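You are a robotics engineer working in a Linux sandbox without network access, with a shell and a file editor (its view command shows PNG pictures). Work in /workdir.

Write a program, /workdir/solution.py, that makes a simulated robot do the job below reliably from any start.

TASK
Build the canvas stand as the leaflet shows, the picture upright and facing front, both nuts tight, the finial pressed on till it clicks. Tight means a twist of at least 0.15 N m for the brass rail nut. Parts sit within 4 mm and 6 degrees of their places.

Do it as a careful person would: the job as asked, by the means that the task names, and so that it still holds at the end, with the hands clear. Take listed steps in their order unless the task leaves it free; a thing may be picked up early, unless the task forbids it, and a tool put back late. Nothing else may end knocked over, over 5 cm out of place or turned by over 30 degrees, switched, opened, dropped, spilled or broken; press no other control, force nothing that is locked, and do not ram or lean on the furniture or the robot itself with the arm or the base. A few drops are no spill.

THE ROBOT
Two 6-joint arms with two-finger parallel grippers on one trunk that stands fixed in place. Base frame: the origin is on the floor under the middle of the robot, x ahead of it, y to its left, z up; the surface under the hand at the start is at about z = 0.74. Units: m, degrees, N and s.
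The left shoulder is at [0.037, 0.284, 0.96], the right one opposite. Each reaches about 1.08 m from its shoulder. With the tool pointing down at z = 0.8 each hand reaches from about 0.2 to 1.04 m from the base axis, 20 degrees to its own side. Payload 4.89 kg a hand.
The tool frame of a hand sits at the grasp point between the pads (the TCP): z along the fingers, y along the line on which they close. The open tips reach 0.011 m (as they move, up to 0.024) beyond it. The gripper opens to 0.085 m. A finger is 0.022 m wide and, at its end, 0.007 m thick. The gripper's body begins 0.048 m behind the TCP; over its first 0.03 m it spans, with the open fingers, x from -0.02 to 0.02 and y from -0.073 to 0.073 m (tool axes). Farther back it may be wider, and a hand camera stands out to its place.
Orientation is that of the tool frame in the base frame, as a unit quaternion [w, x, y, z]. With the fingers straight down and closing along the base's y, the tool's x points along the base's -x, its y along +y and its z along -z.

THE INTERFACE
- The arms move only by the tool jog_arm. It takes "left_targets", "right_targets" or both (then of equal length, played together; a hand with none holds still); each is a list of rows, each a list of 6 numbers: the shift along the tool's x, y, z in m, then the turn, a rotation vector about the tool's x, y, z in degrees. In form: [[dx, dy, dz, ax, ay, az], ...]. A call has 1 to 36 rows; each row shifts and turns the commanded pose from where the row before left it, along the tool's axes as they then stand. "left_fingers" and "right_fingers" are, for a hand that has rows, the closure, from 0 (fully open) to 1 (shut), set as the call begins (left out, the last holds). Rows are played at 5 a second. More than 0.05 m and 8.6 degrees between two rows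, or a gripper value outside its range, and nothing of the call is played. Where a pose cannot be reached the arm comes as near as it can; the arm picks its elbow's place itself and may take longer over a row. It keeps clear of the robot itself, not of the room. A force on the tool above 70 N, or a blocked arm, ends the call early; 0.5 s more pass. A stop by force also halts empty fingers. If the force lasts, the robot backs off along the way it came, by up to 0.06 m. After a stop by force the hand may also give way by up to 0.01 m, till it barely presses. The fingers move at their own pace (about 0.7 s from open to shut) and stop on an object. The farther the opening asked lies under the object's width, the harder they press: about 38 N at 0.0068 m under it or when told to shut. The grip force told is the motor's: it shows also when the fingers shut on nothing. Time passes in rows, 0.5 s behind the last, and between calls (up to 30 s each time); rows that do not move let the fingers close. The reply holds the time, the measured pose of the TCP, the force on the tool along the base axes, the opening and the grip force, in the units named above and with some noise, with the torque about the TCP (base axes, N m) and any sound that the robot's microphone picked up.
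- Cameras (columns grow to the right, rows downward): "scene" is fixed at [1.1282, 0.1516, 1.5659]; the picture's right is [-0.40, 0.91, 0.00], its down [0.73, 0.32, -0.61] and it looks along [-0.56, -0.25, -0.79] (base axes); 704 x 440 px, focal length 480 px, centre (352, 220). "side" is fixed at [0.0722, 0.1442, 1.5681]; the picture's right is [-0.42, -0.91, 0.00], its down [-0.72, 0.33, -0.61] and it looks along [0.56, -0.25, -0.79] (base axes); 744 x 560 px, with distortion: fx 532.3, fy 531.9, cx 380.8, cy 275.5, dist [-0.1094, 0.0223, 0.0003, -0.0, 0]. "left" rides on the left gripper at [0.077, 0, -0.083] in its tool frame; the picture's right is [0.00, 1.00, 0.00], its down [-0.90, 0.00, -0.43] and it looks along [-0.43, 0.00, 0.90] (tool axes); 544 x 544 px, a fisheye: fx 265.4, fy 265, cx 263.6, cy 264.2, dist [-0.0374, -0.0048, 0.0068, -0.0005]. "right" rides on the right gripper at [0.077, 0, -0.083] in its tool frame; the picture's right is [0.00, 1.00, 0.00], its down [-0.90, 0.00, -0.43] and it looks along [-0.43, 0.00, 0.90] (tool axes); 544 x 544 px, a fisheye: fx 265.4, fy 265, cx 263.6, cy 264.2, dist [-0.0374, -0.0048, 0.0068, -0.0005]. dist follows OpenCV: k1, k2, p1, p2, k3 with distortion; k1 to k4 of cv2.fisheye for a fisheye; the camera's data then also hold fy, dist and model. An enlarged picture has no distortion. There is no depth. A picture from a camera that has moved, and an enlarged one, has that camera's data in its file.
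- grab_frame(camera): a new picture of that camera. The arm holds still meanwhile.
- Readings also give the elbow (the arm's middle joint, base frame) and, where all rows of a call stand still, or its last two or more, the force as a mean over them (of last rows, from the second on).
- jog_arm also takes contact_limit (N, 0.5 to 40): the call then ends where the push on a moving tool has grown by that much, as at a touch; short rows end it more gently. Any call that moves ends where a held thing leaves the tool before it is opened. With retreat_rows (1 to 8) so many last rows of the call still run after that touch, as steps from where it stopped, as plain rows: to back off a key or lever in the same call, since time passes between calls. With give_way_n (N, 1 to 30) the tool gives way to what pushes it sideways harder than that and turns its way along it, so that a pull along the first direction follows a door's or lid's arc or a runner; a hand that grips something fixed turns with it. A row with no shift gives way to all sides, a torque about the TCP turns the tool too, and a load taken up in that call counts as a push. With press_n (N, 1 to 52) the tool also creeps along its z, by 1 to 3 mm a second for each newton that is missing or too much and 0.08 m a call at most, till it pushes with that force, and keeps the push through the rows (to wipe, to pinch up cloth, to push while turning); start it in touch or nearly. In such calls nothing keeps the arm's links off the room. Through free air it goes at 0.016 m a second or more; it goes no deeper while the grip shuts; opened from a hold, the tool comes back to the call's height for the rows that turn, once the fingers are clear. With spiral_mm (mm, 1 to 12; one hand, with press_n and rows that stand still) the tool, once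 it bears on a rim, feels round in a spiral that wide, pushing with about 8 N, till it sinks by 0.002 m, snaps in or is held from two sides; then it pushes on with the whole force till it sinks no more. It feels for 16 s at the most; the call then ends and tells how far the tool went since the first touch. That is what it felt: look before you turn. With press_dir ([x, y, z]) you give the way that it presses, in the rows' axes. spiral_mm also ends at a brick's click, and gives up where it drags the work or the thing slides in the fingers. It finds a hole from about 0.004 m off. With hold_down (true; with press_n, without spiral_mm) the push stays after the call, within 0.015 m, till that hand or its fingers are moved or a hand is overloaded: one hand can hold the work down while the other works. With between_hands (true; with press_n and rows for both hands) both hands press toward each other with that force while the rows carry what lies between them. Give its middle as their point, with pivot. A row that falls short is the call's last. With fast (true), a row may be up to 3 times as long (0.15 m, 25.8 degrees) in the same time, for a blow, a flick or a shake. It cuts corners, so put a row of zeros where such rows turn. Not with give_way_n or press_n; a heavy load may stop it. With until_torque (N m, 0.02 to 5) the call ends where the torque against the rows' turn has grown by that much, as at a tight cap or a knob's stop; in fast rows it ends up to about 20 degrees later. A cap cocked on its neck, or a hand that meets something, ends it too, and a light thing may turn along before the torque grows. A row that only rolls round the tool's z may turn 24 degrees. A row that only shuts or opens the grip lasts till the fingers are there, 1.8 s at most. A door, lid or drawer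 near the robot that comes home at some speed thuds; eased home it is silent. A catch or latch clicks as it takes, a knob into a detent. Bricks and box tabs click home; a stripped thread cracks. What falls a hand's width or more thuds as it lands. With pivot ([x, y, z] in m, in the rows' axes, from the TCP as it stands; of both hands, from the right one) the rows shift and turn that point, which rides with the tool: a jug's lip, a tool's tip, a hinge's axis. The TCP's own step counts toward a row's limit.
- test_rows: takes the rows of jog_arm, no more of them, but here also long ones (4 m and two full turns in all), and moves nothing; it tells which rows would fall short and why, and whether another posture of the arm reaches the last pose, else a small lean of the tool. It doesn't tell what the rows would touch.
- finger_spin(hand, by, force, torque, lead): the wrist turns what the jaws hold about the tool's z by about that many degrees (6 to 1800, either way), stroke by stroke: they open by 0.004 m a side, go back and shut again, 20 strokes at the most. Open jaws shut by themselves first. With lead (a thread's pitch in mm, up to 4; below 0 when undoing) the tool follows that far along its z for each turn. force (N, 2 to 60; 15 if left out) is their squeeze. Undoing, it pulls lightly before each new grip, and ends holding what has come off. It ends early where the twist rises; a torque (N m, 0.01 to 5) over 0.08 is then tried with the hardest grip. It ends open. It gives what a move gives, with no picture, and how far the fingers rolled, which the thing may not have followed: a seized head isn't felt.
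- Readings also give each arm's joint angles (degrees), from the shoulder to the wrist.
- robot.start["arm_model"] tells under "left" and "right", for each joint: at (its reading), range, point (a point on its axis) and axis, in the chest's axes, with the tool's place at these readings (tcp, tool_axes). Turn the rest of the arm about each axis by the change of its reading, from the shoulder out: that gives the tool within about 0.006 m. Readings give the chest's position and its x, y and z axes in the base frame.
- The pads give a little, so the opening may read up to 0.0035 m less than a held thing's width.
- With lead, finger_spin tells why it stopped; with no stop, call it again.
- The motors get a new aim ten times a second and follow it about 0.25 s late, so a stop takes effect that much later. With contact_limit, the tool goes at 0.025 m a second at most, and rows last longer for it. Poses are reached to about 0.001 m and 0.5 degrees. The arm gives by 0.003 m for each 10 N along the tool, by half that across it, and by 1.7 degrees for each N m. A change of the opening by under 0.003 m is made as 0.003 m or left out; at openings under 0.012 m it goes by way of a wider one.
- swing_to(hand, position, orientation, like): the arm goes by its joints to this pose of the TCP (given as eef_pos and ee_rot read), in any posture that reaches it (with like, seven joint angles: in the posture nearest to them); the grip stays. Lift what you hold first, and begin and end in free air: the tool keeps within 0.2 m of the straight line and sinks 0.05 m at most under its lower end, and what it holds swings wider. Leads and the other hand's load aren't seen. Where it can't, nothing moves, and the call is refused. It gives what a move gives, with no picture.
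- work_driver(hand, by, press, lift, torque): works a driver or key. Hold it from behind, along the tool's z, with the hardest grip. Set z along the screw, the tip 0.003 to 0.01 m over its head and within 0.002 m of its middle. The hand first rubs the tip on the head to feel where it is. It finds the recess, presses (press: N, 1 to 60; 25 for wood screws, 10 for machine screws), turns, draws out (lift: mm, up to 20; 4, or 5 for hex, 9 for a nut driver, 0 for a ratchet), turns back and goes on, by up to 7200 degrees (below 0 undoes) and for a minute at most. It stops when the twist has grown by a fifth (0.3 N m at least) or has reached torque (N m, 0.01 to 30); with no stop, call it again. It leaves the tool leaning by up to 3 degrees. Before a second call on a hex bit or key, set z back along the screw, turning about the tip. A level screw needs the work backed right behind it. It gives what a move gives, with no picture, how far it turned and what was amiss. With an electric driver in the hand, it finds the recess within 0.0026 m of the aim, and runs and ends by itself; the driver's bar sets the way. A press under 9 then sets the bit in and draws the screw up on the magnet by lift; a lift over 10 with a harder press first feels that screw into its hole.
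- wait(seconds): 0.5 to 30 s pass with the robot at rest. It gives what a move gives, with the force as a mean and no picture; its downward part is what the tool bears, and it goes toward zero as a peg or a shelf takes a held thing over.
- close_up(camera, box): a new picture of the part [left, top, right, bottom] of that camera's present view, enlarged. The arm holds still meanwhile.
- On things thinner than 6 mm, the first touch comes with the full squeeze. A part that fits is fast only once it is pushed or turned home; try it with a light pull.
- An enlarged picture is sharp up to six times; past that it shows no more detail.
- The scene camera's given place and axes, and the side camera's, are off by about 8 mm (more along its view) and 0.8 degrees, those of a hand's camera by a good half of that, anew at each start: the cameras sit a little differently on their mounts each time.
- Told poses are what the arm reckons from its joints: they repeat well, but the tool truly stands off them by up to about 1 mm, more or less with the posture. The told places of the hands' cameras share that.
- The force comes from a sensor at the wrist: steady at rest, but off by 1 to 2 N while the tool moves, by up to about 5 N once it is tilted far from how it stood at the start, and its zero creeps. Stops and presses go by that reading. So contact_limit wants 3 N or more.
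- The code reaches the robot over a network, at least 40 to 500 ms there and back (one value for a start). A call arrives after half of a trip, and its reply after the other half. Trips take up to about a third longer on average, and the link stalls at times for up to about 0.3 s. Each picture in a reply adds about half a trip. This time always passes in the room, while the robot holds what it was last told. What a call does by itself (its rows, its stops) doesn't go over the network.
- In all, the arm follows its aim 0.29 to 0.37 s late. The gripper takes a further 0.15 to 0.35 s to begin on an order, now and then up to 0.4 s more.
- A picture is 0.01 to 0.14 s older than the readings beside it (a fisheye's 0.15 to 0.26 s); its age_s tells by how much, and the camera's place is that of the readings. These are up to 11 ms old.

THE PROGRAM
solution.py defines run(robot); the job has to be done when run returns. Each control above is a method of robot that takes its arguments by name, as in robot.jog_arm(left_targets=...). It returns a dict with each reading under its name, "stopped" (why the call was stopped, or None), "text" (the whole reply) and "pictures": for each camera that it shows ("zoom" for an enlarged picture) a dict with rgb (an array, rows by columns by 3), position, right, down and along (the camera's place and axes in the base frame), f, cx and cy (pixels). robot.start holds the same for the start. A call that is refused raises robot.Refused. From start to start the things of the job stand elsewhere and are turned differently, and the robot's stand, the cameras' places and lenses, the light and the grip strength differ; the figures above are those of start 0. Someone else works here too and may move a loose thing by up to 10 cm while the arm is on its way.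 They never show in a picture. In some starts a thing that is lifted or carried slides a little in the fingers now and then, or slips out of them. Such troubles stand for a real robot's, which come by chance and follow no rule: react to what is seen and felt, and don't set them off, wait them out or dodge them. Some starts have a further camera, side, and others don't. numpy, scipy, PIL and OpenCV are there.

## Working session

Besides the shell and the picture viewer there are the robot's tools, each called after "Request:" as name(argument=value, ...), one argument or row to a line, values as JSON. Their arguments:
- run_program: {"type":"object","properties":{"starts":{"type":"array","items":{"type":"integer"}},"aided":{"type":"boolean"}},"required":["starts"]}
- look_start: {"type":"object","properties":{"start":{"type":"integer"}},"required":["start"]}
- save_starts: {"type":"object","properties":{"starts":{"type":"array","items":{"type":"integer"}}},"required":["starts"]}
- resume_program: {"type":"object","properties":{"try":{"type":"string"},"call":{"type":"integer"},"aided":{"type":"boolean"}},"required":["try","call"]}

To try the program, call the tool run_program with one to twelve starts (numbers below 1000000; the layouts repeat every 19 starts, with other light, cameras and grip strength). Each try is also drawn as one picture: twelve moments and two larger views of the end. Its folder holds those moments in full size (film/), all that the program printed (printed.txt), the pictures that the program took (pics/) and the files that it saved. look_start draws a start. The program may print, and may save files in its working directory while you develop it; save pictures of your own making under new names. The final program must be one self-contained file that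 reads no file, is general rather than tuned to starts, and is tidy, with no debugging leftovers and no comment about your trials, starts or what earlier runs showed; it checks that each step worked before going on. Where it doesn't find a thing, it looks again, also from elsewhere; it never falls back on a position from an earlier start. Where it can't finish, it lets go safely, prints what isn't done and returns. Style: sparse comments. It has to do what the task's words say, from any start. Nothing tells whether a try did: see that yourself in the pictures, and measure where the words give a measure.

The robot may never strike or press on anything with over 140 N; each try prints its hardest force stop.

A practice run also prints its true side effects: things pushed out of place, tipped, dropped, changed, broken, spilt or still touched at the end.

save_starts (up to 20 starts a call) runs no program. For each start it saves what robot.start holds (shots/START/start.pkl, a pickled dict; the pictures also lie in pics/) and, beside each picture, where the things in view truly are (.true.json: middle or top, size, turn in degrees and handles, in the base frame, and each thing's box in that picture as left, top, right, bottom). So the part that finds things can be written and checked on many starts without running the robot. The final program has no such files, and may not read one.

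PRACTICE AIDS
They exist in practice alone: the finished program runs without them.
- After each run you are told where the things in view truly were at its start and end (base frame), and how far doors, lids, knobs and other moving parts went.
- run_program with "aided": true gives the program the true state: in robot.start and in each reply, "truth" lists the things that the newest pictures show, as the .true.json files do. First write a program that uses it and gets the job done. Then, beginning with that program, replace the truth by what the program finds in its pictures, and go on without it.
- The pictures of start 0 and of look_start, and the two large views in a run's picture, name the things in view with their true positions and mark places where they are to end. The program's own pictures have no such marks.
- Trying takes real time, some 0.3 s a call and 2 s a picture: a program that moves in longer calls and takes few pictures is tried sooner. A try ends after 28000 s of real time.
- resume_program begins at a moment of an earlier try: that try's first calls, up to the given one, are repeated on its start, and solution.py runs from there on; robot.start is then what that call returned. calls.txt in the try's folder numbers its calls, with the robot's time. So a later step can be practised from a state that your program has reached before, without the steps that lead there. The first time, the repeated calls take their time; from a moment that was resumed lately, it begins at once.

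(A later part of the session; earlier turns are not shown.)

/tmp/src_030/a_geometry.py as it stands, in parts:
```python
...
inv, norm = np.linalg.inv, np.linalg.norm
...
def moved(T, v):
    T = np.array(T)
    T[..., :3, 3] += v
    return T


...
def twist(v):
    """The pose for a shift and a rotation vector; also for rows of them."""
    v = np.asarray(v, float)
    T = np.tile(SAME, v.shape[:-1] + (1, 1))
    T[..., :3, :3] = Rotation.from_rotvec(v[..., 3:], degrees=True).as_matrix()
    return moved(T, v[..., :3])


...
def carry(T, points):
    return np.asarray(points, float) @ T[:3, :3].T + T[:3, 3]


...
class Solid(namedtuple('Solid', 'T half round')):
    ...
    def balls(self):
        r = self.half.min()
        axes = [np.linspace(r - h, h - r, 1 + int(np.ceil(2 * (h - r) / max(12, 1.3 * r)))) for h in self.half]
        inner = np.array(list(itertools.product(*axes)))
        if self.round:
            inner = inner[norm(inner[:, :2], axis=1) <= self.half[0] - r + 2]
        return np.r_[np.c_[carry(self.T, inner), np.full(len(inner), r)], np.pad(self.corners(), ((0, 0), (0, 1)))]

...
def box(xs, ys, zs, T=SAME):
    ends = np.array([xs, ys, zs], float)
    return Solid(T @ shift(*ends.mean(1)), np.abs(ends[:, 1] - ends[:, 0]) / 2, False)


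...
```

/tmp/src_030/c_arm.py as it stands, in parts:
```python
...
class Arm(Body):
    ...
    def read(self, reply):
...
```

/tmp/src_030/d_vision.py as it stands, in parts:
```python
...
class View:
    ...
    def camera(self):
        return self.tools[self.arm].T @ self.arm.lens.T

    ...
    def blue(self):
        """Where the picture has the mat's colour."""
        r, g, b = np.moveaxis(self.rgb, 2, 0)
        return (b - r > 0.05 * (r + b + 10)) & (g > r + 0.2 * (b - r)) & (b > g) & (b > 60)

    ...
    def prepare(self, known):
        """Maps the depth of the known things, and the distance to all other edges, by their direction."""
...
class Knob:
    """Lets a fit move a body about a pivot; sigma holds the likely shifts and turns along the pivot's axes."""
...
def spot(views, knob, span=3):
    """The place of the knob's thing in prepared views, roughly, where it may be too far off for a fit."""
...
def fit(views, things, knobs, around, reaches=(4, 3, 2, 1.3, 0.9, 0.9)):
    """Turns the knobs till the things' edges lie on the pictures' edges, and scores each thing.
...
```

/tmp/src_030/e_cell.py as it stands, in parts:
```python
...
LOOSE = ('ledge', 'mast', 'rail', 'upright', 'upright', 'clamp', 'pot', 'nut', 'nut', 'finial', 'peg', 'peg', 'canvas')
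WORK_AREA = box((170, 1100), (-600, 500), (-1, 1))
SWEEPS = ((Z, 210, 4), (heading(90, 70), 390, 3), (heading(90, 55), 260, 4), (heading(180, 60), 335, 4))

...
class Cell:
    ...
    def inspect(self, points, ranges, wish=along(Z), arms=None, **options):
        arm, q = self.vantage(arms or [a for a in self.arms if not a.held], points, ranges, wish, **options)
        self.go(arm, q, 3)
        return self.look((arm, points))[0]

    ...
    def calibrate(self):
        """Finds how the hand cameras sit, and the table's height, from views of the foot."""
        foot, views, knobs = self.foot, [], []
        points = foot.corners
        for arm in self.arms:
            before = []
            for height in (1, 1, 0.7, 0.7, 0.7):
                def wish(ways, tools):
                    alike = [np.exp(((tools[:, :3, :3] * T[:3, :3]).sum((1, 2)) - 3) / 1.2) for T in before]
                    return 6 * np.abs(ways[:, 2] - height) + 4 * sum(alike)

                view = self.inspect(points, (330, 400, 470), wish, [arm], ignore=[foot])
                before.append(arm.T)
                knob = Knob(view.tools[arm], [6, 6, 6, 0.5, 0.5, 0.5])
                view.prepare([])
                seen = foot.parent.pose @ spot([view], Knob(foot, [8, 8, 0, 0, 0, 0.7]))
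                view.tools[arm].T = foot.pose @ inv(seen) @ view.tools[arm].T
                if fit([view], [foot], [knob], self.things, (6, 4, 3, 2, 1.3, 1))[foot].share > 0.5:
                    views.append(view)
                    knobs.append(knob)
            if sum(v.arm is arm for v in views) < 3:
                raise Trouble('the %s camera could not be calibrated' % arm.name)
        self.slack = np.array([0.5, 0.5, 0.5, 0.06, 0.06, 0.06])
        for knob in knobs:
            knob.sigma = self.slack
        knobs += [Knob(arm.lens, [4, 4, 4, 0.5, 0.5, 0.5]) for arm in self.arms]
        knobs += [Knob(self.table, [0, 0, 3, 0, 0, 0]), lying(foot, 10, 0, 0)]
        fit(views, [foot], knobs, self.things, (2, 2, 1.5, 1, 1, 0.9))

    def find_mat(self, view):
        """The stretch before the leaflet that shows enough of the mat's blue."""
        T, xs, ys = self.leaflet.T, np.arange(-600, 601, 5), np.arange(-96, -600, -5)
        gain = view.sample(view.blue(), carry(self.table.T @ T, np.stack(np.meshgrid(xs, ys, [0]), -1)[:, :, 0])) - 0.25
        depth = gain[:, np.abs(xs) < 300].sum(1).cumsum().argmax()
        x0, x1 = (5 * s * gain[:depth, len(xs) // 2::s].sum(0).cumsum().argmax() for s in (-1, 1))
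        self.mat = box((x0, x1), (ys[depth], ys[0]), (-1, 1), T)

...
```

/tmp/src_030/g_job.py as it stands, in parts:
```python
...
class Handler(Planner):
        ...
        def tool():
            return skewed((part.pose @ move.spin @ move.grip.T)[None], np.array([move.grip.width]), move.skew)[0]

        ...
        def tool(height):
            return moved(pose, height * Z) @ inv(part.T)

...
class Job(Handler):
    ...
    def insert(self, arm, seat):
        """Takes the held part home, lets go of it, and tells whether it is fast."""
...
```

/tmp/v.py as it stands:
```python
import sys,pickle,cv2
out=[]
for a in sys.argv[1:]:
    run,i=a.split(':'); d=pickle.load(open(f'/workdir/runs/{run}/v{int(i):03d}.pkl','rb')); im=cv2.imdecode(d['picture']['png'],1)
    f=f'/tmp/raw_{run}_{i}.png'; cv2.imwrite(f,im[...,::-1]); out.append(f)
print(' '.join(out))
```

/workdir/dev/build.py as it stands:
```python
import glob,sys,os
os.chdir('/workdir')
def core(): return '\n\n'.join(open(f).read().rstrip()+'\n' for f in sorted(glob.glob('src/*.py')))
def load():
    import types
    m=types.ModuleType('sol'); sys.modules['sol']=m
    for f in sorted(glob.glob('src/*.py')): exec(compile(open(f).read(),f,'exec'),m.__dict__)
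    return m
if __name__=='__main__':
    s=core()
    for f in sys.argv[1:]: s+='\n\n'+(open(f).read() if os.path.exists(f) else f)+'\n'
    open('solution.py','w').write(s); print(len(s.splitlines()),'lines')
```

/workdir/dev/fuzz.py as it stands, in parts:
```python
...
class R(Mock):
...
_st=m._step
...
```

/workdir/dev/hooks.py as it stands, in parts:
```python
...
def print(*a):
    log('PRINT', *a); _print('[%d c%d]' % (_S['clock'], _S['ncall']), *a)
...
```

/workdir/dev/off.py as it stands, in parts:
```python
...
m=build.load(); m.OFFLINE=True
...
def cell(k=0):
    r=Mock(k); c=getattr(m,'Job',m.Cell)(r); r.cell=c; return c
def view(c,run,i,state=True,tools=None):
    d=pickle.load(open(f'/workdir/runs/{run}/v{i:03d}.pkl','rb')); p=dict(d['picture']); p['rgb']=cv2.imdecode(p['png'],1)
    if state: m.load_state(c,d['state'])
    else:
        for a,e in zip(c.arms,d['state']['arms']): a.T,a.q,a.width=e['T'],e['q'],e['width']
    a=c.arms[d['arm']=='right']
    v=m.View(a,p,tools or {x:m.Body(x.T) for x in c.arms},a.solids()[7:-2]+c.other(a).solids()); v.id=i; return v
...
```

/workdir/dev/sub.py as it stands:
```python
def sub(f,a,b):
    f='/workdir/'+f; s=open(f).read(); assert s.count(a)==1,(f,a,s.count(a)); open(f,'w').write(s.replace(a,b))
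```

```bash
cd /workdir; cat > /tmp/cal.py <<'EOF'
import sys,glob,os; sys.path.insert(0,'/workdir/dev')
from off import *
m._quiet[0]=1
c=cell(0)
runs=sorted(os.path.basename(r) for r in glob.glob('/workdir/runs/02[57]_*')+glob.glob('/workdir/runs/030_*'))
part=int(sys.argv[1]); runs=runs[part::2]
rng=np.random.default_rng(part)
def old(view,foot):
    arm=view.arm; knob = m.Knob(view.tools[arm], [6, 6, 6, 0.5, 0.5, 0.5])
    seen = foot.parent.pose @ m.spot([view], m.Knob(foot, [8, 8, 0, 0, 0, 0.7]))
    view.tools[arm].T = foot.pose @ m.inv(seen) @ view.tools[arm].T
    return m.fit([view], [foot], [knob], c.things, (6, 4, 3, 2, 1.3, 1))[foot].share
def new(view,foot):
    arm=view.arm; knob = m.Knob(view.tools[arm], [10, 10, 10, 0.5, 0.5, 0.5])
    seen = foot.parent.pose @ m.spot([view], m.Knob(foot, [9, 9, 8, 0, 0, 0.7]))
    view.tools[arm].T = foot.pose @ m.inv(seen) @ view.tools[arm].T
    return m.fit([view], [foot], [knob], c.things, (6, 4, 3, 2, 1.3, 1))[foot].share
def new2(view,foot):
    arm=view.arm; tool=view.tools[arm]; told=tool.T; knob = m.Knob(tool, [10, 10, 10, 0.5, 0.5, 0.5]); best=0
    for depth in (0,-12,12):
        tool.T=m.moved(told, depth*view.camera[:3,2])
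        seen = foot.parent.pose @ m.spot([view], m.Knob(foot, [9, 9, 3, 0, 0, 0.7]))
        tool.T = foot.pose @ m.inv(seen) @ tool.T
        best=max(best,m.fit([view], [foot], [knob], c.things, (6, 4, 3, 2, 1.3, 1))[foot].share)
        if best>0.65: break
    return best
tot={}
for run in runs:
    out=[]
    for i in range(2,12):
        if not os.path.exists(f'/workdir/runs/{run}/v{i:03d}.pkl'): continue
        v=view(c,run,i)
        if len(c.things)!=2 or c.slack[0]<1: continue
        v.prepare([]); told=v.tools[v.arm].T
        for d in (0,rng.choice([-14,14])):
            T=m.moved(told,d*(told@m.MOUNT)[:3,2])
            r=[]
            for f in (old,new,new2):
                v.tools[v.arm].T=T; r.append(f(v,c.foot))
            tot.setdefault(d!=0,[]).append(r)
            if d==0: out.append(r)
    if out and np.min(out)<0.6: print(run,np.round(np.array(out).T*100).astype(int).tolist(),flush=True)
for k,r in tot.items():
    r=np.array(r); best=r.max(1,keepdims=True); print(k,len(r),'<.5',(r<.5).sum(0),'stuck',(r<best-.1).sum(0))
EOF
(python3 /tmp/cal.py 0 2>&1 | tail -20) & (python3 /tmp/cal.py 1 2>&1 | tail -20); wait
```

```text
025_start157 [[95, 95, 89, 89, 92, 96, 95, 43, 90, 92], [95, 95, 89, 89, 92, 96, 95, 90, 90, 92], [95, 95, 89, 89, 92, 96, 95, 90, 90, 92]]
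False 160 <.5 [1 0 0] stuck [1 0 0]
True 160 <.5 [50  0  0] stuck [71  0  0]
030_start1037 [[37, 38, 85, 47, 50], [92, 94, 85, 91, 89], [92, 94, 85, 91, 89]]
False 165 <.5 [3 0 0] stuck [4 0 0]
True 165 <.5 [57  0  0] stuck [74  0  1]
```

```bash
cd /workdir; python3 - <<'EOF'
import sys; sys.path.insert(0,'dev')
from sub import sub
sub('src/e_cell.py','''        foot, views, knobs = self.foot, [], []
        points = foot.corners
        for arm in self.arms:
            before = []
            for height in (1, 1, 0.7, 0.7, 0.7):
''','''        foot, views, knobs = self.foot, [], []
        for arm in self.arms:
            before = []
            for height in (1, 1, 0.7, 0.7, 0.7, 0.85, 0.85, 0.85):
''')
sub('src/e_cell.py','''self.inspect(points, (330, 400, 470), wish, [arm], ignore=[foot])''','''self.inspect(foot.corners, (330, 400, 470), wish, [arm], ignore=[foot])''')
sub('src/e_cell.py','''Knob(view.tools[arm], [6, 6, 6, 0.5, 0.5, 0.5])''','''Knob(view.tools[arm], [10, 10, 10, 0.5, 0.5, 0.5])''')
sub('src/e_cell.py','''Knob(foot, [8, 8, 0, 0, 0, 0.7])''','''Knob(foot, [9, 9, 8, 0, 0, 0.7])''')
sub('src/e_cell.py','''                    knobs.append(knob)
            if sum''','''                    knobs.append(knob)
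                if sum(v.arm is arm for v in views) == 5:
                    break
            if sum''')
sub('src/e_cell.py','''Knob(arm.lens, [4, 4, 4, 0.5, 0.5, 0.5])''','''Knob(arm.lens, [4, 4, 7, 0.5, 0.5, 0.5])''')
EOF
for r in runs/02[4-9]_* runs/030_*; do echo -n "$(basename $r) "; grep "find_mat" $r/log.txt 2>/dev/null| head -1 | cut -c1-100; echo; done | grep find_mat | awk '{print $1,$5,$6,$7,$8,$9,$10,$11,$12}' | column -c 200
python3 /tmp/v.py 030_start1030:1 2>&1 | tail -2
```

```text
/tmp/raw_030_start1030_1.pngbash: column: command not found
```

View /tmp/raw_030_start1030_1.png

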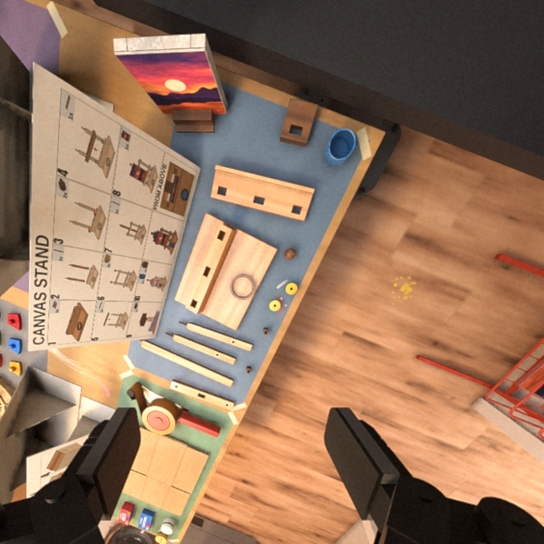

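```bash
cd /workdir; for r in runs/02[4-9]_* runs/030_*; do echo -n "$(basename $r) "; grep "find_mat" $r/log.txt 2>/dev/null| head -1 | cut -c1-100; echo; done | grep find_mat | sed 's/ *[0-9.]* c[0-9]* find_mat//' | tr -s ' ' | paste - - -
```

```text
024_start133 [ 590.9 -139.2 -0.2] [337.5 157.5 1. ] 0.0s	024_start134 [ 640.1 -140.2 -0.3] [337.5 157.5 1. ] 0.0s	024_start136 [590.6 57.7 -0.3] [337.5 155. 1. ] 0.0s
024_start137 [ 540.7 -134.3 -0.4] [337.5 152.5 1. ] 0.0s	024_start139 [641.6 10.9 -0.2] [337.5 157.5 1. ] 0.0s	024_start140 [640.2 14.8 -0.1] [337.5 150. 1. ] 0.0s
024_start143 [692.6 -86.6 0.1] [337.5 155. 1. ] 0.0s	024_start144 [641.7 -90. 0.1] [340. 157.5 1. ] 0.0s	024_start147 [643.3 12.7 0.2] [337.5 157.5 1. ] 0.0s
024_start149 [640.8 -89.1 -0.1] [337.5 157.5 1. ] 0.0s	024_start150 [587.7 -37.7 0.1] [335. 157.5 1. ] 0.0s	025_start154 [538.7 -88.4 -0.1] [337.5 157.5 1. ] 0.0s
025_start157 [ 537.8 -135.3 -0.1] [335. 155. 1.] 0.0s	025_start160 [594.4 -38.8 -0.1] [335. 157.5 1. ] 0.0s	025_start161 [590. -87.9 0. ] [337.5 157.5 1. ] 0.0s
025_start162 [689.1 -87.5 -0.2] [337.5 155. 1. ] 0.0s	025_start163 [640.9 -91.6 -0.1] [337.5 155. 1. ] 0.0s	025_start164 [540.7 -39.2 0.2] [337.5 157.5 1. ] 0.0s
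025_start165 [641.9 6.9 -0.1] [337.5 155. 1. ] 0.0s	025_start166 [639.3 9.7 0.1] [337.5 160. 1. ] 0.0s	025_start167 [537.9 -92.2 -0. ] [335. 155. 1.] 0.0s
025_start169 [590. -40.8 -0. ] [337.5 155. 1. ] 0.0s	025_start170 [639.9 12.3 -0. ] [337.5 157.5 1. ] 0.0s	027_start1007 [ 593.8 -140. 0.1] [337.5 155. 1. ] 0.0s
027_start1008 [ 641.8 -141. 0.1] [340. 157.5 1. ] 0.0s	027_start1009 [540. -93.1 0.2] [337.5 155. 1. ] 0.0s	027_start1010 [588.7 59.6 -0. ] [337.5 155. 1. ] 0.0s
027_start1011 [ 542.4 -137.2 -0.1] [340. 152.5 1. ] 0.0s	027_start1013 [639.7 9. -0.2] [337.5 155. 1. ] 0.0s	027_start1014 [640.5 15.5 -0.1] [335. 150. 1.] 0.0s
027_start1020 [638.4 9.4 0. ] [337.5 155. 1. ] 0.0s	027_start1021 [638.8 11.9 -0. ] [337.5 157.5 1. ] 0.0s	027_start1023 [642.4 -91.5 -0.1] [337.5 155. 1. ] 0.0s
027_start1024 [590.8 -41.1 0.1] [337.5 155. 1. ] 0.0s	030_start1026 [ 592.4 -136.8 0.3] [337.5 157.5 1. ] 0.0s	030_start1027 [ 641.3 -138.4 -0.1] [337.5 157.5 1. ] 0.0s
030_start1028 [538.3 -89.3 0.2] [337.5 157.5 1. ] 0.0s	030_start1029 [592.3 58.8 -0. ] [337.5 155. 1. ] 0.0s	030_start1030 [ 457.6 -135.9 -0.2] [255. 150. 1.] 0.0s
030_start1031 [ 538.5 -135.8 -0.2] [335. 147.5 1. ] 0.0s	030_start1032 [637.9 8.8 0. ] [335. 155. 1.] 0.0s	030_start1034 [593.7 -38.4 -0. ] [335. 157.5 1. ] 0.0s
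030_start1035 [588.6 -92.8 0. ] [335. 155. 1.] 0.0s		
```

```bash
cd /workdir; python3 - <<'EOF'
import sys; sys.path.insert(0,'dev')
from sub import sub
sub('src/e_cell.py','''        """The stretch before the leaflet that shows enough of the mat's blue."""
''','''        """The stretch before the leaflet that shows the mat's blue; no less than the mat's size, as light can grey it."""
''')
sub('src/e_cell.py','''        depth = gain[:, np.abs(xs) < 300].sum(1).cumsum().argmax()
        x0, x1 = (5 * s * gain[:depth, len(xs) // 2::s].sum(0).cumsum().argmax() for s in (-1, 1))
''','''        depth = max(gain[:, np.abs(xs) < 300].sum(1).cumsum().argmax(), MAT_DEPTH // 5)
        x0, x1 = (s * max(5 * gain[:depth, len(xs) // 2::s].sum(0).cumsum().argmax(), MAT_WIDTH / 2) for s in (-1, 1))
''')
sub('src/e_cell.py','''WORK_AREA = box((170, 1100), (-600, 500), (-1, 1))
''','''WORK_AREA, MAT_WIDTH, MAT_DEPTH = box((170, 1100), (-600, 500), (-1, 1)), 660, 300
''')
EOF
cat /tmp/slips.py; python3 /tmp/slips.py 2>&1 | tail -70 | cut -c1-220
```

```text
import re,glob,sys
for f in sorted(glob.glob('/workdir/runs/02[1-9]_*/log.txt')+glob.glob('/workdir/runs/03*/log.txt')):
    L=open(f).read().split('\n'); plan=None; forced=False
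    for i,l in enumerate(L):
        if re.search(r' c\d+ (plan|regrip) ',l) and '!!' not in l: plan=l.split()[3]; forced=False
        if 'FORCED' in l: forced=True
        if 'PRINT Setback: the part left' in l:
            j=max(k for k in range(i) if 'jog_arm' in L[k]); pos=re.search(r'-> (\[[^]]*\])',L[j]).group(1)
            end=next((k for k in range(i,len(L)) if re.search(r' (refind|recover) ',L[k])),len(L))
            loc=[x for x in L[i:end] if ' locate '+plan in x]
            r=re.search(r'\(.*',loc[-1]).group(0) if loc else ''
            print(f.split('/')[3],'F' if forced else 'real',plan,re.sub(' +',' ',pos),'->',re.sub(' +',' ',r)[:110],len(loc))
021_start100 real peg [720.5 -98. 865.6] -> (0.70 0.62 80) [ 698.9 -201.1 746.7] [-0.0, -0.0, 1.0] [ 1. 0. -0.] 0.7s 1
021_start100 real peg [741.8 -69.2 789.4] -> (0.69 0.56 72) [739.5 -77.4 746.8] [-0.0, -0.0, 1.0] [ 1. 0. -0.] 0.7s 1
021_start100 real mast [512.8 -8.4 824.3] -> (0.63 0.53 132) [429. -45.8 746.1] [-0.39, 0.92, -0.0] [-0. 1. 0.] 4.0s 1
021_start96 real nut [598.6 -20.3 822.4] -> (0.87 0.92 86) [599.1 -20.6 747.7] [1.0, 0.0, 0.0] [-0. -0. 1.] 0.9s 1
021_start99 real ledge [ 349.9 -146.4 1029.4] -> (0.94 0.87 517) [ 384.2 -132.7 751.7] [0.03, -1.0, 0.0] [-0. -0. 1.] 1.5s 1
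022_start104 real peg [772.1 20.8 777.1] -> (0.79 0.76 81) [779.4 7.4 746.8] [-0.0, -0.0, 1.0] [ 1. -0. -0.] 1.1s 1
022_start107 real nut [526.5 35.4 873. ] -> (0.80 0.86 90) [503.1 52.6 746.9] [-1.0, -0.0, -0.0] [ 0. -0. -1.] 1.3s 1
022_start108 real nut [714.7 5.3 995.1] -> (0.00 0.00 0) None None None 0.0s 9
022_start108 real nut [543.5 -14. 972.8] -> (0.00 0.00 0) None None None 0.0s 10
022_start115 real upright [ 847.4 -145.4 824.6] -> (0.90 0.93 156) [ 827.4 -145.7 748.8] [0.0, 0.0, 1.0] [1. 0. 0.] 1.9s 1
022_start120 real peg [767.6 123.3 813.4] -> (0.70 0.65 80) [750.5 121.9 746.7] [-0.0, -0.0, 1.0] [ 1. 0. -0.] 1.0s 1
022_start120 real rail [969.6 91.5 825.2] -> (0.97 0.99 252) [968.7 24.7 747.2] [0.09, 1.0, -0.0] [-0. -0. 1.] 2.0s 1
022_start129 real peg [707.4 -53.3 839.9] -> (0.70 0.53 74) [ 746.9 -119.8 746.3] [0.0, -0.0, 1.0] [1. 0. 0.] 0.9s 1
022_start129 real mast [ 801.6 -169.6 823.2] -> (0.84 0.71 160) [ 803.8 -102.2 745.4] [1.0, -0.08, -0.0] [0. 1. 0.] 3.3s 1
023_start105 F peg [568.5 -49.5 821.7] -> (0.77 0.67 119) [547.6 -46.4 747.3] [-0.32, -0.19, 0.93] [0.9 0.4 0. ] 2.1s 2
023_start114 F ledge [ 761. -123. 1031.5] -> (0.94 0.88 748) [ 787.1 -119.9 765.3] [1.0, -0.07, -0.03] [-0. 0. 1.] 4.2s 2
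023_start114 F rail [ 666.2 -276.3 1035.9] -> (0.91 0.86 389) [ 791.8 -254.2 761.7] [-0.96, -0.29, 0.02] [ 0. -0. 1.] 3.4s 2
023_start114 F nut [625.3 -17.5 822.9] -> (0.90 0.90 139) [625.1 -17.7 747.8] [1.0, -0.0, 0.0] [-0. -0. 1.] 1.3s 2
023_start114 F nut [ 517.7 -260.9 1063.2] -> (0.93 0.88 148) [ 537.4 -222. 846. ] [1.0, -0.02, -0.01] [-0. 0.1 1. ] 3.4s 2
023_start116 real upright [ 751.1 -109.3 813.9] -> (0.90 0.72 326) [ 750.4 -106.1 746.4] [1.0, -0.02, 0.0] [0. 1. 0.] 2.5s 2
023_start116 F peg [635.9 63.3 857.4] -> (0.77 0.69 111) [661.8 25.5 747.5] [-0.0, 0.0, 1.0] [1. 0. 0.] 1.0s 2
023_start116 F ledge [ 430.8 -82.2 1007.8] -> (0.42 0.36 276) [295. -2.7 751.8] [0.42, 0.91, 0.0] [-0. -0. 1.] 118.6s 7
023_start117 real upright [794.9 57.4 823.2] -> (0.93 0.86 291) [791.9 62.7 746.6] [1.0, -0.04, 0.0] [-0. 1. -0.] 2.4s 2
023_start117 F ledge [ 611.6 -20.5 1037.5] ->  0
023_start118 F peg [645.9 -6.7 813.7] -> (0.86 0.87 138) [639.7 5.3 758.5] [1.0, 0.0, -0.0] [-0. -0. 1.] 0.9s 2
023_start118 real peg [706.6 -43.6 820.5] -> (0.79 0.74 121) [735.7 -91.4 746.9] [-0.0, 0.0, 1.0] [1. 0. 0.] 0.8s 2
023_start118 F ledge [ 320.3 -144.7 1025.4] -> (0.96 0.95 748) [ 332. -139.3 751.5] [0.33, -0.94, -0.0] [ 0. -0. 1.] 4.9s 2
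023_start118 real nut [ 360.1 -121.7 822.2] -> (0.91 0.94 137) [ 360.9 -122.4 747.1] [1.0, 0.0, -0.0] [-0. -0. 1.] 1.1s 2
023_start119 F ledge [ 556.1 -215.6 1035.4] ->  0
023_start121 real peg [804.3 62.9 778. ] -> (0.81 0.74 123) [804. 73. 747.] [-0.0, -0.0, 1.0] [ 1. 0. -0.] 1.0s 2
023_start121 F peg [483.3 138.6 822.1] -> (0.82 0.78 120) [459.3 128.6 747.1] [0.0, -0.0, 1.0] [ 1. -0. -0.] 1.0s 2
023_start121 real ledge [429.9 -9.9 836. ] -> (0.98 0.97 705) [433.7 -11.5 751.5] [0.06, -1.0, -0.0] [0. 0. 1.] 5.6s 2
023_start122 F upright [ 657.2 -43. 1002.1] -> (0.69 0.46 284) [742.1 -97.2 752.4] [-0.68, -0.48, -0.56] [-0.6 0.8 0. ] 3.7s 2
023_start122 F peg [755.4 15.5 821.4] -> (0.83 0.76 123) [751.8 2.1 747.4] [-0.0, 0.0, 1.0] [ 1. 0. -0.] 1.0s 2
023_start122 F ledge [ 530.3 -77.9 1055. ] -> (0.94 0.91 709) [ 614.2 -133.7 794.5] [-0.86, 0.43, 0.25] [ 0.3 -0.3 0.9] 8.8s 2
023_start122 real ledge [ 588.2 -141.6 1055.7] -> (0.89 0.79 670) [ 631.2 -189.6 771.9] [-1.0, -0.04, 0.04] [0. 0.6 0.8] 9.3s 2
023_start123 F rail [ 922.5 249.2 1017.2] -> (0.36 0.11 121) [441.7 68.6 786.1] [-0.96, -0.06, 0.26] [0.3 0.9 0.2] 58.7s 6
023_start124 F ledge [ 480.1 -109.6 835.2] -> (0.97 0.96 839) [ 505. -109.8 751.4] [0.0, -1.0, 0.0] [ 0. -0. 1.] 5.6s 2
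023_start125 real peg [831.8 -56.6 780.6] -> (0.79 0.76 122) [832.5 -55.4 746.5] [0.0, -0.0, 1.0] [ 1. -0. 0.] 0.8s 2
023_start125 F nut [ 702.1 -159.5 1026.6] -> (0.84 0.77 138) [ 662.4 -135.6 849.8] [-0.23, 0.15, 0.96] [1. 0.3 0.1] 3.2s 2
024_start136 real peg [721.9 162.6 821.9] -> (0.83 0.81 116) [703.1 122.1 747.7] [0.0, 0.0, 1.0] [1. 0. 0.] 1.2s 2
024_start136 real rail [930.9 166.1 823.4] -> (0.91 0.90 405) [931.9 117.8 747.7] [-0.02, 1.0, -0.0] [-0. 0. 1.] 3.4s 2
024_start136 real pot [411.2 122.9 816.5] -> (0.89 0.86 318) [420.6 93.3 765. ] [1.0, 0.0, -0.0] [-0. -0. 1.] 1.3s 2
024_start140 real mast [890.8 87.5 813. ] -> (0.93 0.87 255) [896.5 -4.7 744.7] [1.0, 0.07, 0.0] [-0. 1. 0.] 2.6s 2
025_start154 real upright [ 749.5 -110. 819.2] -> (0.92 0.79 364) [ 749.3 -107.2 746.4] [1.0, 0.0, 0.0] [0. 1. 0.] 2.8s 2
025_start154 real ledge [ 542.6 -168.4 1054.5] ->  0
025_start157 real pot [358.7 -71. 853.4] -> (0.92 0.91 321) [279.1 -56.7 764. ] [1.0, 0.0, -0.0] [-0. -0. 1.] 1.3s 2
025_start161 real peg [615.5 -9.1 817. ] -> (0.73 0.58 120) [684.3 -21.6 747.3] [-0.0, -0.0, 1.0] [ 1. 0. -0.] 1.7s 2
025_start161 real peg [699.3 -11.5 826.9] -> (0.85 0.76 114) [769.4 -18.3 747.5] [0.0, 0.0, 1.0] [ 1. -0. 0.] 1.5s 4
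025_start163 real peg [843.7 -70.8 820.3] -> (0.85 0.76 112) [822. -55.1 747. ] [0.0, -0.0, 1.0] [1. 0. 0.] 1.0s 2
025_start170 real peg [844.1 100.1 821.1] -> (0.76 0.71 117) [852. 71.8 746.8] [-0.0, 0.0, 1.0] [1. 0. 0.] 1.0s 2
027_start1009 real ledge [ 541.7 -170.5 1035.7] ->  0
027_start1009 real nut [772.1 -25.7 841.2] -> (0.95 0.98 155) [716.6 -3.2 747.1] [1.0, -0.0, -0.0] [-0. 0. 1.] 1.0s 2
027_start1009 real mast [ 798.5 -169.1 822.3] -> (0.92 0.85 270) [ 795.7 -100.3 745.3] [1.0, 0.04, 0.0] [-0. 1. -0.] 2.1s 2
027_start1010 real peg [746.9 104.4 798.3] -> (0.76 0.69 116) [787.3 111. 746.9] [-0.0, 0.0, 1.0] [ 1. -0. 0.] 0.8s 2
027_start1010 real mast [876.5 146.5 840.4] -> (0.91 0.83 226) [901.8 48.3 750.8] [-0.0, 0.0, 1.0] [ 1. 0. -0.] 2.4s 2
027_start1011 real pot [452.9 -72.6 862. ] -> (0.94 0.95 342) [374.8 -67.4 764.8] [1.0, -0.0, -0.0] [-0. 0. 1.] 1.5s 2
027_start1021 real mast [836.9 60.7 991.5] -> (0.86 0.63 242) [868.3 -6.8 751.1] [0.0, 0.0, 1.0] [ 1. 0. -0.] 2.1s 2
027_start1024 real peg [765.5 50.5 817.3] -> (0.75 0.65 114) [799.7 59.8 746.7] [-0.0, -0.0, 1.0] [ 1. -0. 0.] 1.1s 2
027_start1024 real peg [790.6 49.9 797.5] -> (0.79 0.73 115) [798.3 27.7 746.9] [-0.0, -0.0, 1.0] [ 1. -0. 0.] 1.0s 2
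027_start1024 real mast [784.1 33. 820.4] -> (0.91 0.85 288) [832.1 -53.8 745.7] [-0.87, -0.49, -0.0] [-0. 1. 0.] 2.1s 2
030_start1026 real peg [754.9 -71.1 801.1] -> (0.75 0.67 109) [793.4 -76.7 746.4] [0.0, 0.0, 1.0] [ 1. -0. -0.] 1.4s 2
030_start1026 real ledge [ 799.5 -105.2 1011.7] -> (0.95 0.91 778) [ 778. -127.1 764.6] [-0.77, 0.63, 0.02] [0. 0. 1.] 4.1s 2
030_start1029 real peg [691. 137.1 816.6] -> (0.24 0.20 40) [243.3 198.5 758.7] [1.0, 0.0, 0.0] [-0. -0. 1.] 1.6s 8
030_start1035 real upright [ 801.5 -110.2 817.3] -> (0.87 0.85 291) [ 800.6 -106. 747.3] [1.0, 0.0, -0.0] [-0. 1. -0.] 3.1s 2
030_start1035 real peg [742.8 -39.6 810.9] -> (0.70 0.63 103) [784.4 11.7 747.5] [0.0, 0.0, 1.0] [ 1. -0. 0.] 1.0s 2
```

```bash
cd /workdir; grep -n "left the fingers" runs/030_start1029/log.txt | head; grep -v "^ *[0-9.]* c[0-9]*        " runs/030_start1029/log.txt | grep -B32 -A3 -m1 "left the fingers" | cut -c1-250
```

```text
453: 363.9 c164 !! travel Slipped the part left the fingers
454: 363.9 c164 !! approach Slipped the part left the fingers
455: 363.9 c164 PRINT Setback: the part left the fingers
 328.3 c148    jog_arm r 22 d [ -26.  -606.2 -365.6]  -> [ 529.5 -584.4 1244.9] F [ 0.3 -0.1 -0.1] M [0.0, 0.05, 0.02] w 85.3/0 
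 328.3 c148 travel right 0.1s
 328.3 c148 route left 2 legs 0.1s
 335.5 c149    jog_arm l 31 d [-33.6  47.   65.8]  -> [758.  110.6 822. ] F [-0.9 -2.4 -1.3] M [0.11, -0.12, 0.18] w 14.7/28 
 335.5 c149 travel left 0.2s
 335.5 c150 view 57 left f 1502.7 eye [756.3 113.  944.6] faint 1.9 cam-tcp [ 0.1  0.8 -0.4]
 335.5 c150 fit 85 views [57] peg(0.72 1.00 23) 0.0s
 335.5 c150 refit 86 views [57] peg(0.72 0.06 23) by [-0.6 -0.   0.5  0.   0.7 -0. ] 0.1s
 338.7 c151    jog_arm l 10 d [-30.5  -0.2  33.5] {'contact_limit': 5} -> [757.3 110.6 777.1] F [-0.9 -3.6 -1.2] M [0.24, -0.12, 0.22] w 14.7/28 
 342.1 c152    jog_arm l 17 d [-10.5  -0.2  12.2] {'contact_limit': 3.5} -> [757.4 110.4 768.3] F [-0.8 -3.1 -0.5] M [0.11, -0.17, 0.2] w 14.7/28 stopped in row 14 (left hand): TOUCH
 343.3 c153    jog_arm l 1 d [0 0 0] {'left_fingers': 0.7309941520467836} -> [757.4 110.3 768.3] F [-0.9 -2.6 -1.5] M [0.12, -0.15, 0.18] w 23.5/0 
 345.5 c154    jog_arm l 7 d [  0.  -0. -70.]  -> [740.  154.8 819.3] F [-0.5 -3.6 -1.1] M [0.24, -0.09, 0.19] w 23.5/0 
 345.5 c154 set_down  0.4s
 345.5 c154 plan peg left cost 1.7 w 15 at [14.3 14.3 -1.8] z [-0.1  0.2 -1. ] cam [ 0.3 -0.9 -0.3] skew 0 stop False 0.1s
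 346.7 c155    jog_arm l 1 d [0 0 0] {'left_fingers': 0.7309941520467836} -> [740.  154.6 819.4] F [-0.7 -3.6 -1. ] M [0.25, -0.1, 0.2] w 23.5/0 
 346.7 c155 route left 2 legs 0.0s
 350.2 c156    jog_arm l 13 d [87.   0.9 21.7]  -> [773.8  68.1 835.4] F [ 0.5  0.7 -0.4] M [-0.1, 0.06, 0.05] w 23.5/0 
 350.2 c156 travel left 0.0s
 350.2 c157 view 58 left f 1513.4 eye [811.  -27.5 901.9] faint 1.7 cam-tcp [-0.1  0.  -0. ]
 350.2 c157 refit 87 views [58] peg(0.82 0.88 42) by [-0.6  0.3 -0.1 -0.  -0.   0.2] 0.0s
 350.2 c157 sight  0.0s
 353.3 c158    jog_arm l 10 d [-0.6  1.  42.5] {'contact_limit': 8} -> [769.1  78.6 794.6] F [0.8 0.5 0.4] M [-0.14, 0.1, 0.07] w 23.5/0 
 353.3 c159 view 59 left f 1509.1 eye [807.  -16.8 861.6] faint 1.8 cam-tcp [ 0.   0.1 -0.4]
 353.3 c159 refit 88 views [59] peg(0.78 0.82 40) by [ 0.  -0.   0.  -0.  -0.  -0.2] 0.0s
 353.3 c159 sight  0.1s
 356.1 c160    jog_arm l 8 d [-0.3  0.2 28.4] {'contact_limit': 5} -> [766.7  85.6 767.8] F [0.6 0.3 0. ] M [-0.06, 0.07, 0.1] w 23.5/0 
 357.8 c161    jog_arm l 1 d [0 0 0] {'left_fingers': 0.9064327485380117} -> [766.5  85.5 767.3] F [ 0.8  1.  -0.2] M [-0.13, 0.09, 0.09] w 14.5/28 
 357.8 c161 grasp  0.2s
 359.6 c162    jog_arm l 5 d [-14.3  -0.2 -53.1]  -> [765.8  86.  821.9] F [ 1.5  1.  -1. ] M [-0.14, 0.19, 0.07] w 14.5/28 
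 359.6 c162 route left 3 legs 0.1s
 362.8 c163    jog_arm l 32 d [ 53.6   8.2 101.3]  -> [691.  137.1 816.6] F [-0.2  0.7  0.5] M [-0.14, -0.06, 0.03] w 8.0/0 heard: thud stopped in row 12 (left hand): the held thing left the tool; the commanded pose is now the measured one
 363.9 c164    wait r 1 d [0 0 0] {'seconds': 0.5} -> [ 529.4 -584.3 1244.7] F [0.  0.2 0. ] M [-0.05, -0.02, 0.02] w 85.3/0 heard: thud
 363.9 c164 !! travel Slipped the part left the fingers
 363.9 c164 !! approach Slipped the part left the fingers
 363.9 c164 PRINT Setback: the part left the fingers
 363.9 c164 unload  0.0s
```

```bash
cd /workdir; cat dev/fuzz.py; cat dev/plan_test.py; grep -n "LIFT" src/*.py
```

```text
"""control-flow fuzz with stubbed vision"""
import sys; sys.path.insert(0,'/workdir/dev')
from off import *
import random, traceback, faulthandler; faulthandler.dump_traceback_later(int(os.environ.get("DUMP",9999)),exit=True)
k,seed,p=int(sys.argv[1]),int(sys.argv[2]),float(sys.argv[3]); rnd=random.Random(seed)
LF=open('/tmp/fuzz%d.log'%seed,'w'); m.log=lambda *a:print(*a,file=LF,flush=True)
class R(Mock):
    class Refused(Exception): pass
    def jog_arm(s,**kw):
        c=s.cell; s.r['stopped']=None; s.r['text']=''
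        for a in c.arms:
            if a.name+'_targets' not in kw: continue
            rows=kw[a.name+'_targets']
            if 'contact_limit' in kw:
                if a.held and getattr(c,'cur',None):
                    seat=c.cur; T=a.T; n=0
                    for r in rows:
                        T2=T@m.twist(np.array(r)*np.repeat([1000,1],3)); P=(T2@a.held.T)[:3,3]
                        near=m.norm(P-seat.pose[:3,3])<20
                        if near and (seat.pose[:3,3]-P)@seat.inward<-0.5 or (m.carry(T2@a.held.T,a.held.shape.corners)[:,2].min()<739): 
                            s.r['stopped']='touch'
                            if seat.shape.name=='finial' and near and rnd.random()>3*p: s.r['text']='heard: snap'
                            break
                        T=T2; n+=1
                    rows=rows[:n] or [[0]*6]
                if rnd.random()<p: rows=rows[:max(1,len(rows)//2)]; s.r['stopped']='touch'
            kw[a.name+'_targets']=rows
        Mock.jog_arm(s,**kw)
        for a in c.arms:
            if a.name+'_fingers' in kw:
                w=85.5*(1-kw[a.name+'_fingers']); closing=w<a.width-3
                grip=closing and sys._getframe().f_back and any(f.name=='grasp' for f in traceback.extract_stack()) and abs(a.width-w-15)<1.5 and rnd.random()>p
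                s.r[a.name+'_gripper_width']=(w+7*grip)/1000; s.r[a.name+'_grasp_force']=30.*grip
            elif a.held and rnd.random()<p/5: s.r[a.name+'_gripper_width']=0.0
        return s.r
    def wait(s,**k): return s.r
    def finger_spin(s,hand,**k):
        s.r['stopped']='the twist at the wrist rose to the torque asked for' if rnd.random()<.35 else None; return s.r
r=R(k); c=m.Job(r); r.cell=c; from_truth(c,k)
if not any(t.shape.name=='block' for t in c.things):
    cv=[t for t in c.things if t.shape.name=='canvas'][0]; c.things.append(m.Thing(m.SHAPES['block'],cv.T@m.shift(0,0,-8),c.table))
c.mat=m.box((-338,338),(-157,157),(-1,1),m.shift(c.foot.T[0,3],c.foot.T[1,3]+42,0)@m.turn(0,0,180))
c.clutter[0]=m.box((-230,300),(110,350),(0,270),c.things[1].T); c.fence(); c.slack=np.array([.5,.5,.5,.06,.06,.06])
home={id(t):(t.shape,t.T.copy()) for t in c.things}
class V:
    id=0
    def __init__(s,arm,tools): s.arm,s.tools,s.told=arm,tools,arm.T; s.camera=arm.lens.pose
    def visible(s,t,a): return [0]*rnd.choice([0,30,60])
    def prepare(s,k): pass
    def project(s,p): return np.array(p)
    def inside(s,p): return np.array([rnd.random()>.2])
def look(self,*targets):
    tools={a:m.Body(a.T) for a in self.arms}
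    for a,pts in targets: a.window(pts)
    return [V(a,tools) for a,_ in targets]
m.Cell.look=look
def sc(): return m.Score(np.float64(.3),np.float64(.1),np.int64(10)) if rnd.random()<p else m.Score(np.float64(.8),np.float64(.8),np.int64(90))
def fit(views,things,knobs,around,*a):
    for kn in knobs: kn.value()
    return {t:sc() for t in things}
def refit(views,knobs,around,starts=()):
    kn=knobs[0]; s=sc()
    if m.sure(s) and kn.body.parent is c.foot and rnd.random()>p: kn.body.T=kn.start
    return s
m.fit,m.refit=fit,refit; m.spot=lambda views,knob,span=3:knob.body.T; m.picture=lambda v,cv:(rnd.random()<.6,rnd.random()<.5 or True)
def locate(self,shape,views,area,known,tumbled=False,pitch=4):
    if shape.name in('foot','stand'): return m.Thing(shape,self.foot.T,self.table),sc()
    for sh,T in home.values():
        if sh is shape and not any(t.shape is shape and m.norm(t.middle-m.carry(self.table.T@T,shape.middle))<10 for t in known): return m.Thing(shape,T,self.table),sc()
    return None,m.Score(0,0,0)
m.Cell.locate=locate
c.survey=lambda:None
_st=m._step
def step(self,seat): self.cur=seat; t=time.time(); _st(self,seat); print('  done',seat.shape.name,'%.0fs'%(time.time()-t),flush=True)
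m.Job.step=step
m.Job=lambda robot:c
m._print=lambda *a:print('  ',*a,flush=True)
m._run(r)

import sys; sys.path.insert(0,'/workdir/dev')
from off import *
m.log=lambda *a:None
def describe(mv):
    g=mv.grip; P=mv.part.pose@mv.spin@g.T
    return '%s%.1f%s'%(mv.arm.name[0].upper(),mv.cost,'s%d'%mv.skew if mv.skew else '')
def one(k,verbose=False):
    r=Mock(k); c=m.Planner(r); r.cell=c; from_truth(c,k)
    if not any(t.shape.name=='block' for t in c.things):
        cv=[t for t in c.things if t.shape.name=='canvas'][0]; c.things.append(m.Thing(m.SHAPES['block'],cv.T@m.shift(0,0,-8),c.table))
    c.mat=m.box((-338,338),(-157,157),(-1,1),m.shift(c.foot.T[0,3],c.foot.T[1,3]+42,0)@m.turn(0,0,180))
    c.clutter[0]=m.box((-230,300),(110,350),(0,270),c.things[1].T); c.fence()
    seats=m.leaflet_steps(c.foot); out=[]; t0=time.time()
    for s in seats:
        parts=[t for t in c.things if t.shape is s.shape and not t.seat]; txt=s.shape.name[:3]+':'
        for _ in range(6):
            try: mv=c.plan(s,parts,[],_)
            except m.Trouble as e: txt+='FAIL'; mv=None; break
            txt+=describe(mv)+('[%s]'%mv.part.shape.name)*(mv.part.shape is not s.shape)+'[drag]'*(mv.grip.width==0)
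            if verbose:
                P=mv.part.pose@mv.spin@mv.grip.T; E=(s.pose if mv.stop is None else mv.stop)@mv.grip.T
                print(s.shape.name,describe(mv),'w',mv.grip.width,'at',mv.grip.T[:3,3],'pick z',P[:3,2].round(2).tolist(),'cam',P[:3,0].round(1).tolist(),'| end z',E[:3,2].round(2).tolist(),'cam',E[:3,0].round(1).tolist(),E[:3,3],mv.arm.solve(E)[0].round())
            if mv.stop is None: break
            txt+='>'; mv.part.put(mv.stop,c.table); mv.part.settle()
            if mv.stroke: p,st,way,d=mv.stroke; p.put(m.moved(p.pose,d*way),c.table); print('stroke',way,d,'mast axis',st[:3,2].round(2),'tool',(st@mv.grip.T)[:3,2:].T.round(2)) if verbose else 0
        p=mv.part if mv else parts[0]; p.put(s.pose,c.foot); p.seat=s; s.part=p; out.append(txt)
    print(k,' '.join(out),'%.0fs'%(time.time()-t0),flush=True)
if __name__=='__main__':
    ks=[int(a) for a in sys.argv[1:] if a!='v']
    for k in ks: one(k,'v' in sys.argv)
def setup(k,upto):
    r=Mock(k); c=m.Planner(r); r.cell=c; from_truth(c,k)
    c.mat=m.box((-338,338),(-157,157),(-1,1),m.shift(c.foot.T[0,3],c.foot.T[1,3]+42,0)@m.turn(0,0,180))
    c.clutter[0]=m.box((-230,300),(110,350),(0,270),c.things[1].T); c.fence()
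    seats=m.leaflet_steps(c.foot)
    for s in seats[:upto]:
        p=[t for t in c.things if t.shape is s.shape and not t.seat][0]; p.put(s.pose,c.foot); p.seat=s; s.part=p
    return c,seats
def why(c,part,pose,G,out=m.Z,reach=50,top=3):
    tools=pose@np.array([g.T for g in G]); res=[]
    named=[(n,[s]) for n,s in zip(('robot','neck','wall'),m.ROBOT)]+[('clutter%d'%i,[s.at(c.table.T)]) for i,s in enumerate(c.clutter)]+[(t.shape.name,t.solids()) for t in c.things if t is not part]+[('table',[c.top(12)])]
    for a in c.arms:
        o=c.other(a); nm=named+[('other',o.bulk(o.rest)[:7])]; allS=[s for _,ss in nm for s in ss]; rows=[]
        for g,T in zip(G,tools):
            stops=[(m.moved(T,d*out),0) for d in np.linspace(0,reach,3)]+[(T@m.shift(0,0,-d),m.OPENING) for d in (0,20,45,70)]
            q=a.solve(np.array([s for s,_ in stops]))
            b=m.gripper_balls(g.width)
            if not np.isfinite(q).all() or (m.carry(T,b[:,:3])[:,2]-b[:,3]).min()<740: continue
            gp=[a.room(qq,m.gripper_balls(g.width+e),allS)[0] for qq,(_,e) in zip(q,stops)]; k=int(np.argmin(gp))
            rows.append((gp[k],k,g,q[k],stops[k][1],T))
        rows.sort(key=lambda r:-r[0]); print('  ',a.name,len(rows),'in reach')
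        for gp,k,g,q,e,T in rows[:top]:
            bl=min((a.room(q,m.gripper_balls(g.width+e),ss)[0],n) for n,ss in [('self',[])]+nm)
            print('      %.1f stop %d'%(gp,k),bl[1],'w',g.width,g.T[:3,3].round(),'z',T[:3,2].round(1).tolist())
src/f_plan.py:3:HOVER, LIFT, RAKE_GAP, SKEWS = 22, 55, 30, (0, 8, -8, 13, -13, 18, -18)
src/f_plan.py:131:    def grip_costs(self, arm, part, poses, grips, out=Z, reach=LIFT):
src/f_plan.py:147:            rows.append(self.access(arm, part, tools, widths, Z, LIFT) + abs(skew) / 3 + bite)
src/g_job.py:80:        self.go(arm, arm.solve(moved(start, LIFT * Z) @ inv(mast.T))[0])
src/g_job.py:86:        arm.nudge(LIFT * Z - 10 * way, 12)
src/g_job.py:114:        self.go(arm, arm.solve(tool(LIFT))[0])
src/g_job.py:390:            arm.nudge(LIFT * Z, 12)
```

```bash
cd /workdir; python3 - <<'EOF'
s=open('dev/fuzz.py').read()
s=s.replace("            kw[a.name+'_targets']=rows\n","""            kw[a.name+'_targets']=rows
            if a.held:
                T=a.T
                for rr in rows:
                    T=T@m.twist(np.array(rr)*np.repeat([1000,1],3)); P=T@a.held.T; sh=a.held.shape
                    drop=max((m.carry(P,sh.balls[:,:3])[:,2]-sh.balls[:,3]).min()-740,1); inl=c.foot.T[1,3]+42+160-m.carry(P,sh.middle)[1]
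                    if 'contact_limit' not in kw: RISK.setdefault(sh.name,[]).append((drop,inl))
""")
s=s.replace("class R(Mock):","RISK={}\nclass R(Mock):")
s=s.replace("t=time.time(); _st(self,seat); print('  done',seat.shape.name,'%.0fs'%(time.time()-t),flush=True)","_st(self,seat)")
s+="""
from scipy.stats import norm as N
import json
out={n:(len(v),round(float(N.sf(np.array(v)[:,1]/(10+8*np.array(v)[:,0]**.5*(.5 if n=='peg' else .3))).sum()),2)) for n,v in RISK.items()}
print('RISK',k,json.dumps(out),r.r['clock'])
"""
open('dev/risk.py','w').write(s)
EOF
cat > /tmp/riskall.sh <<'EOF'
cd /workdir; seq 0 18 | xargs -P2 -I{} sh -c 'python3 dev/risk.py {} {} 0 2>&1 | grep -v "^   \[" | tail -3; ' > $1
python3 - $1 <<'PY'
import sys,json,re,numpy as np
T={};clock=[]
for l in open(sys.argv[1]):
    if not l.startswith('RISK'): print(l[:200],end=''); continue
    d=json.loads(l[l.index('{'):l.index('}')+1]); clock.append(float(l.split()[-1]))
    for n,v in d.items(): T.setdefault(n,[]).append(v)
for n,v in T.items(): v=np.array(v); print(n,len(v),'rows %.0f risk/row %.4f'%(v[:,0].mean(),v[:,1].sum()/v[:,0].sum()))
print('clock',np.mean(clock))
PY
EOF
time bash /tmp/riskall.sh /tmp/risk0.txt 2>&1 | tail -20
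```

```text
Still running in the background as job /tmp/bash_jobs.1000/51a1311138ec (pid 13011).
```

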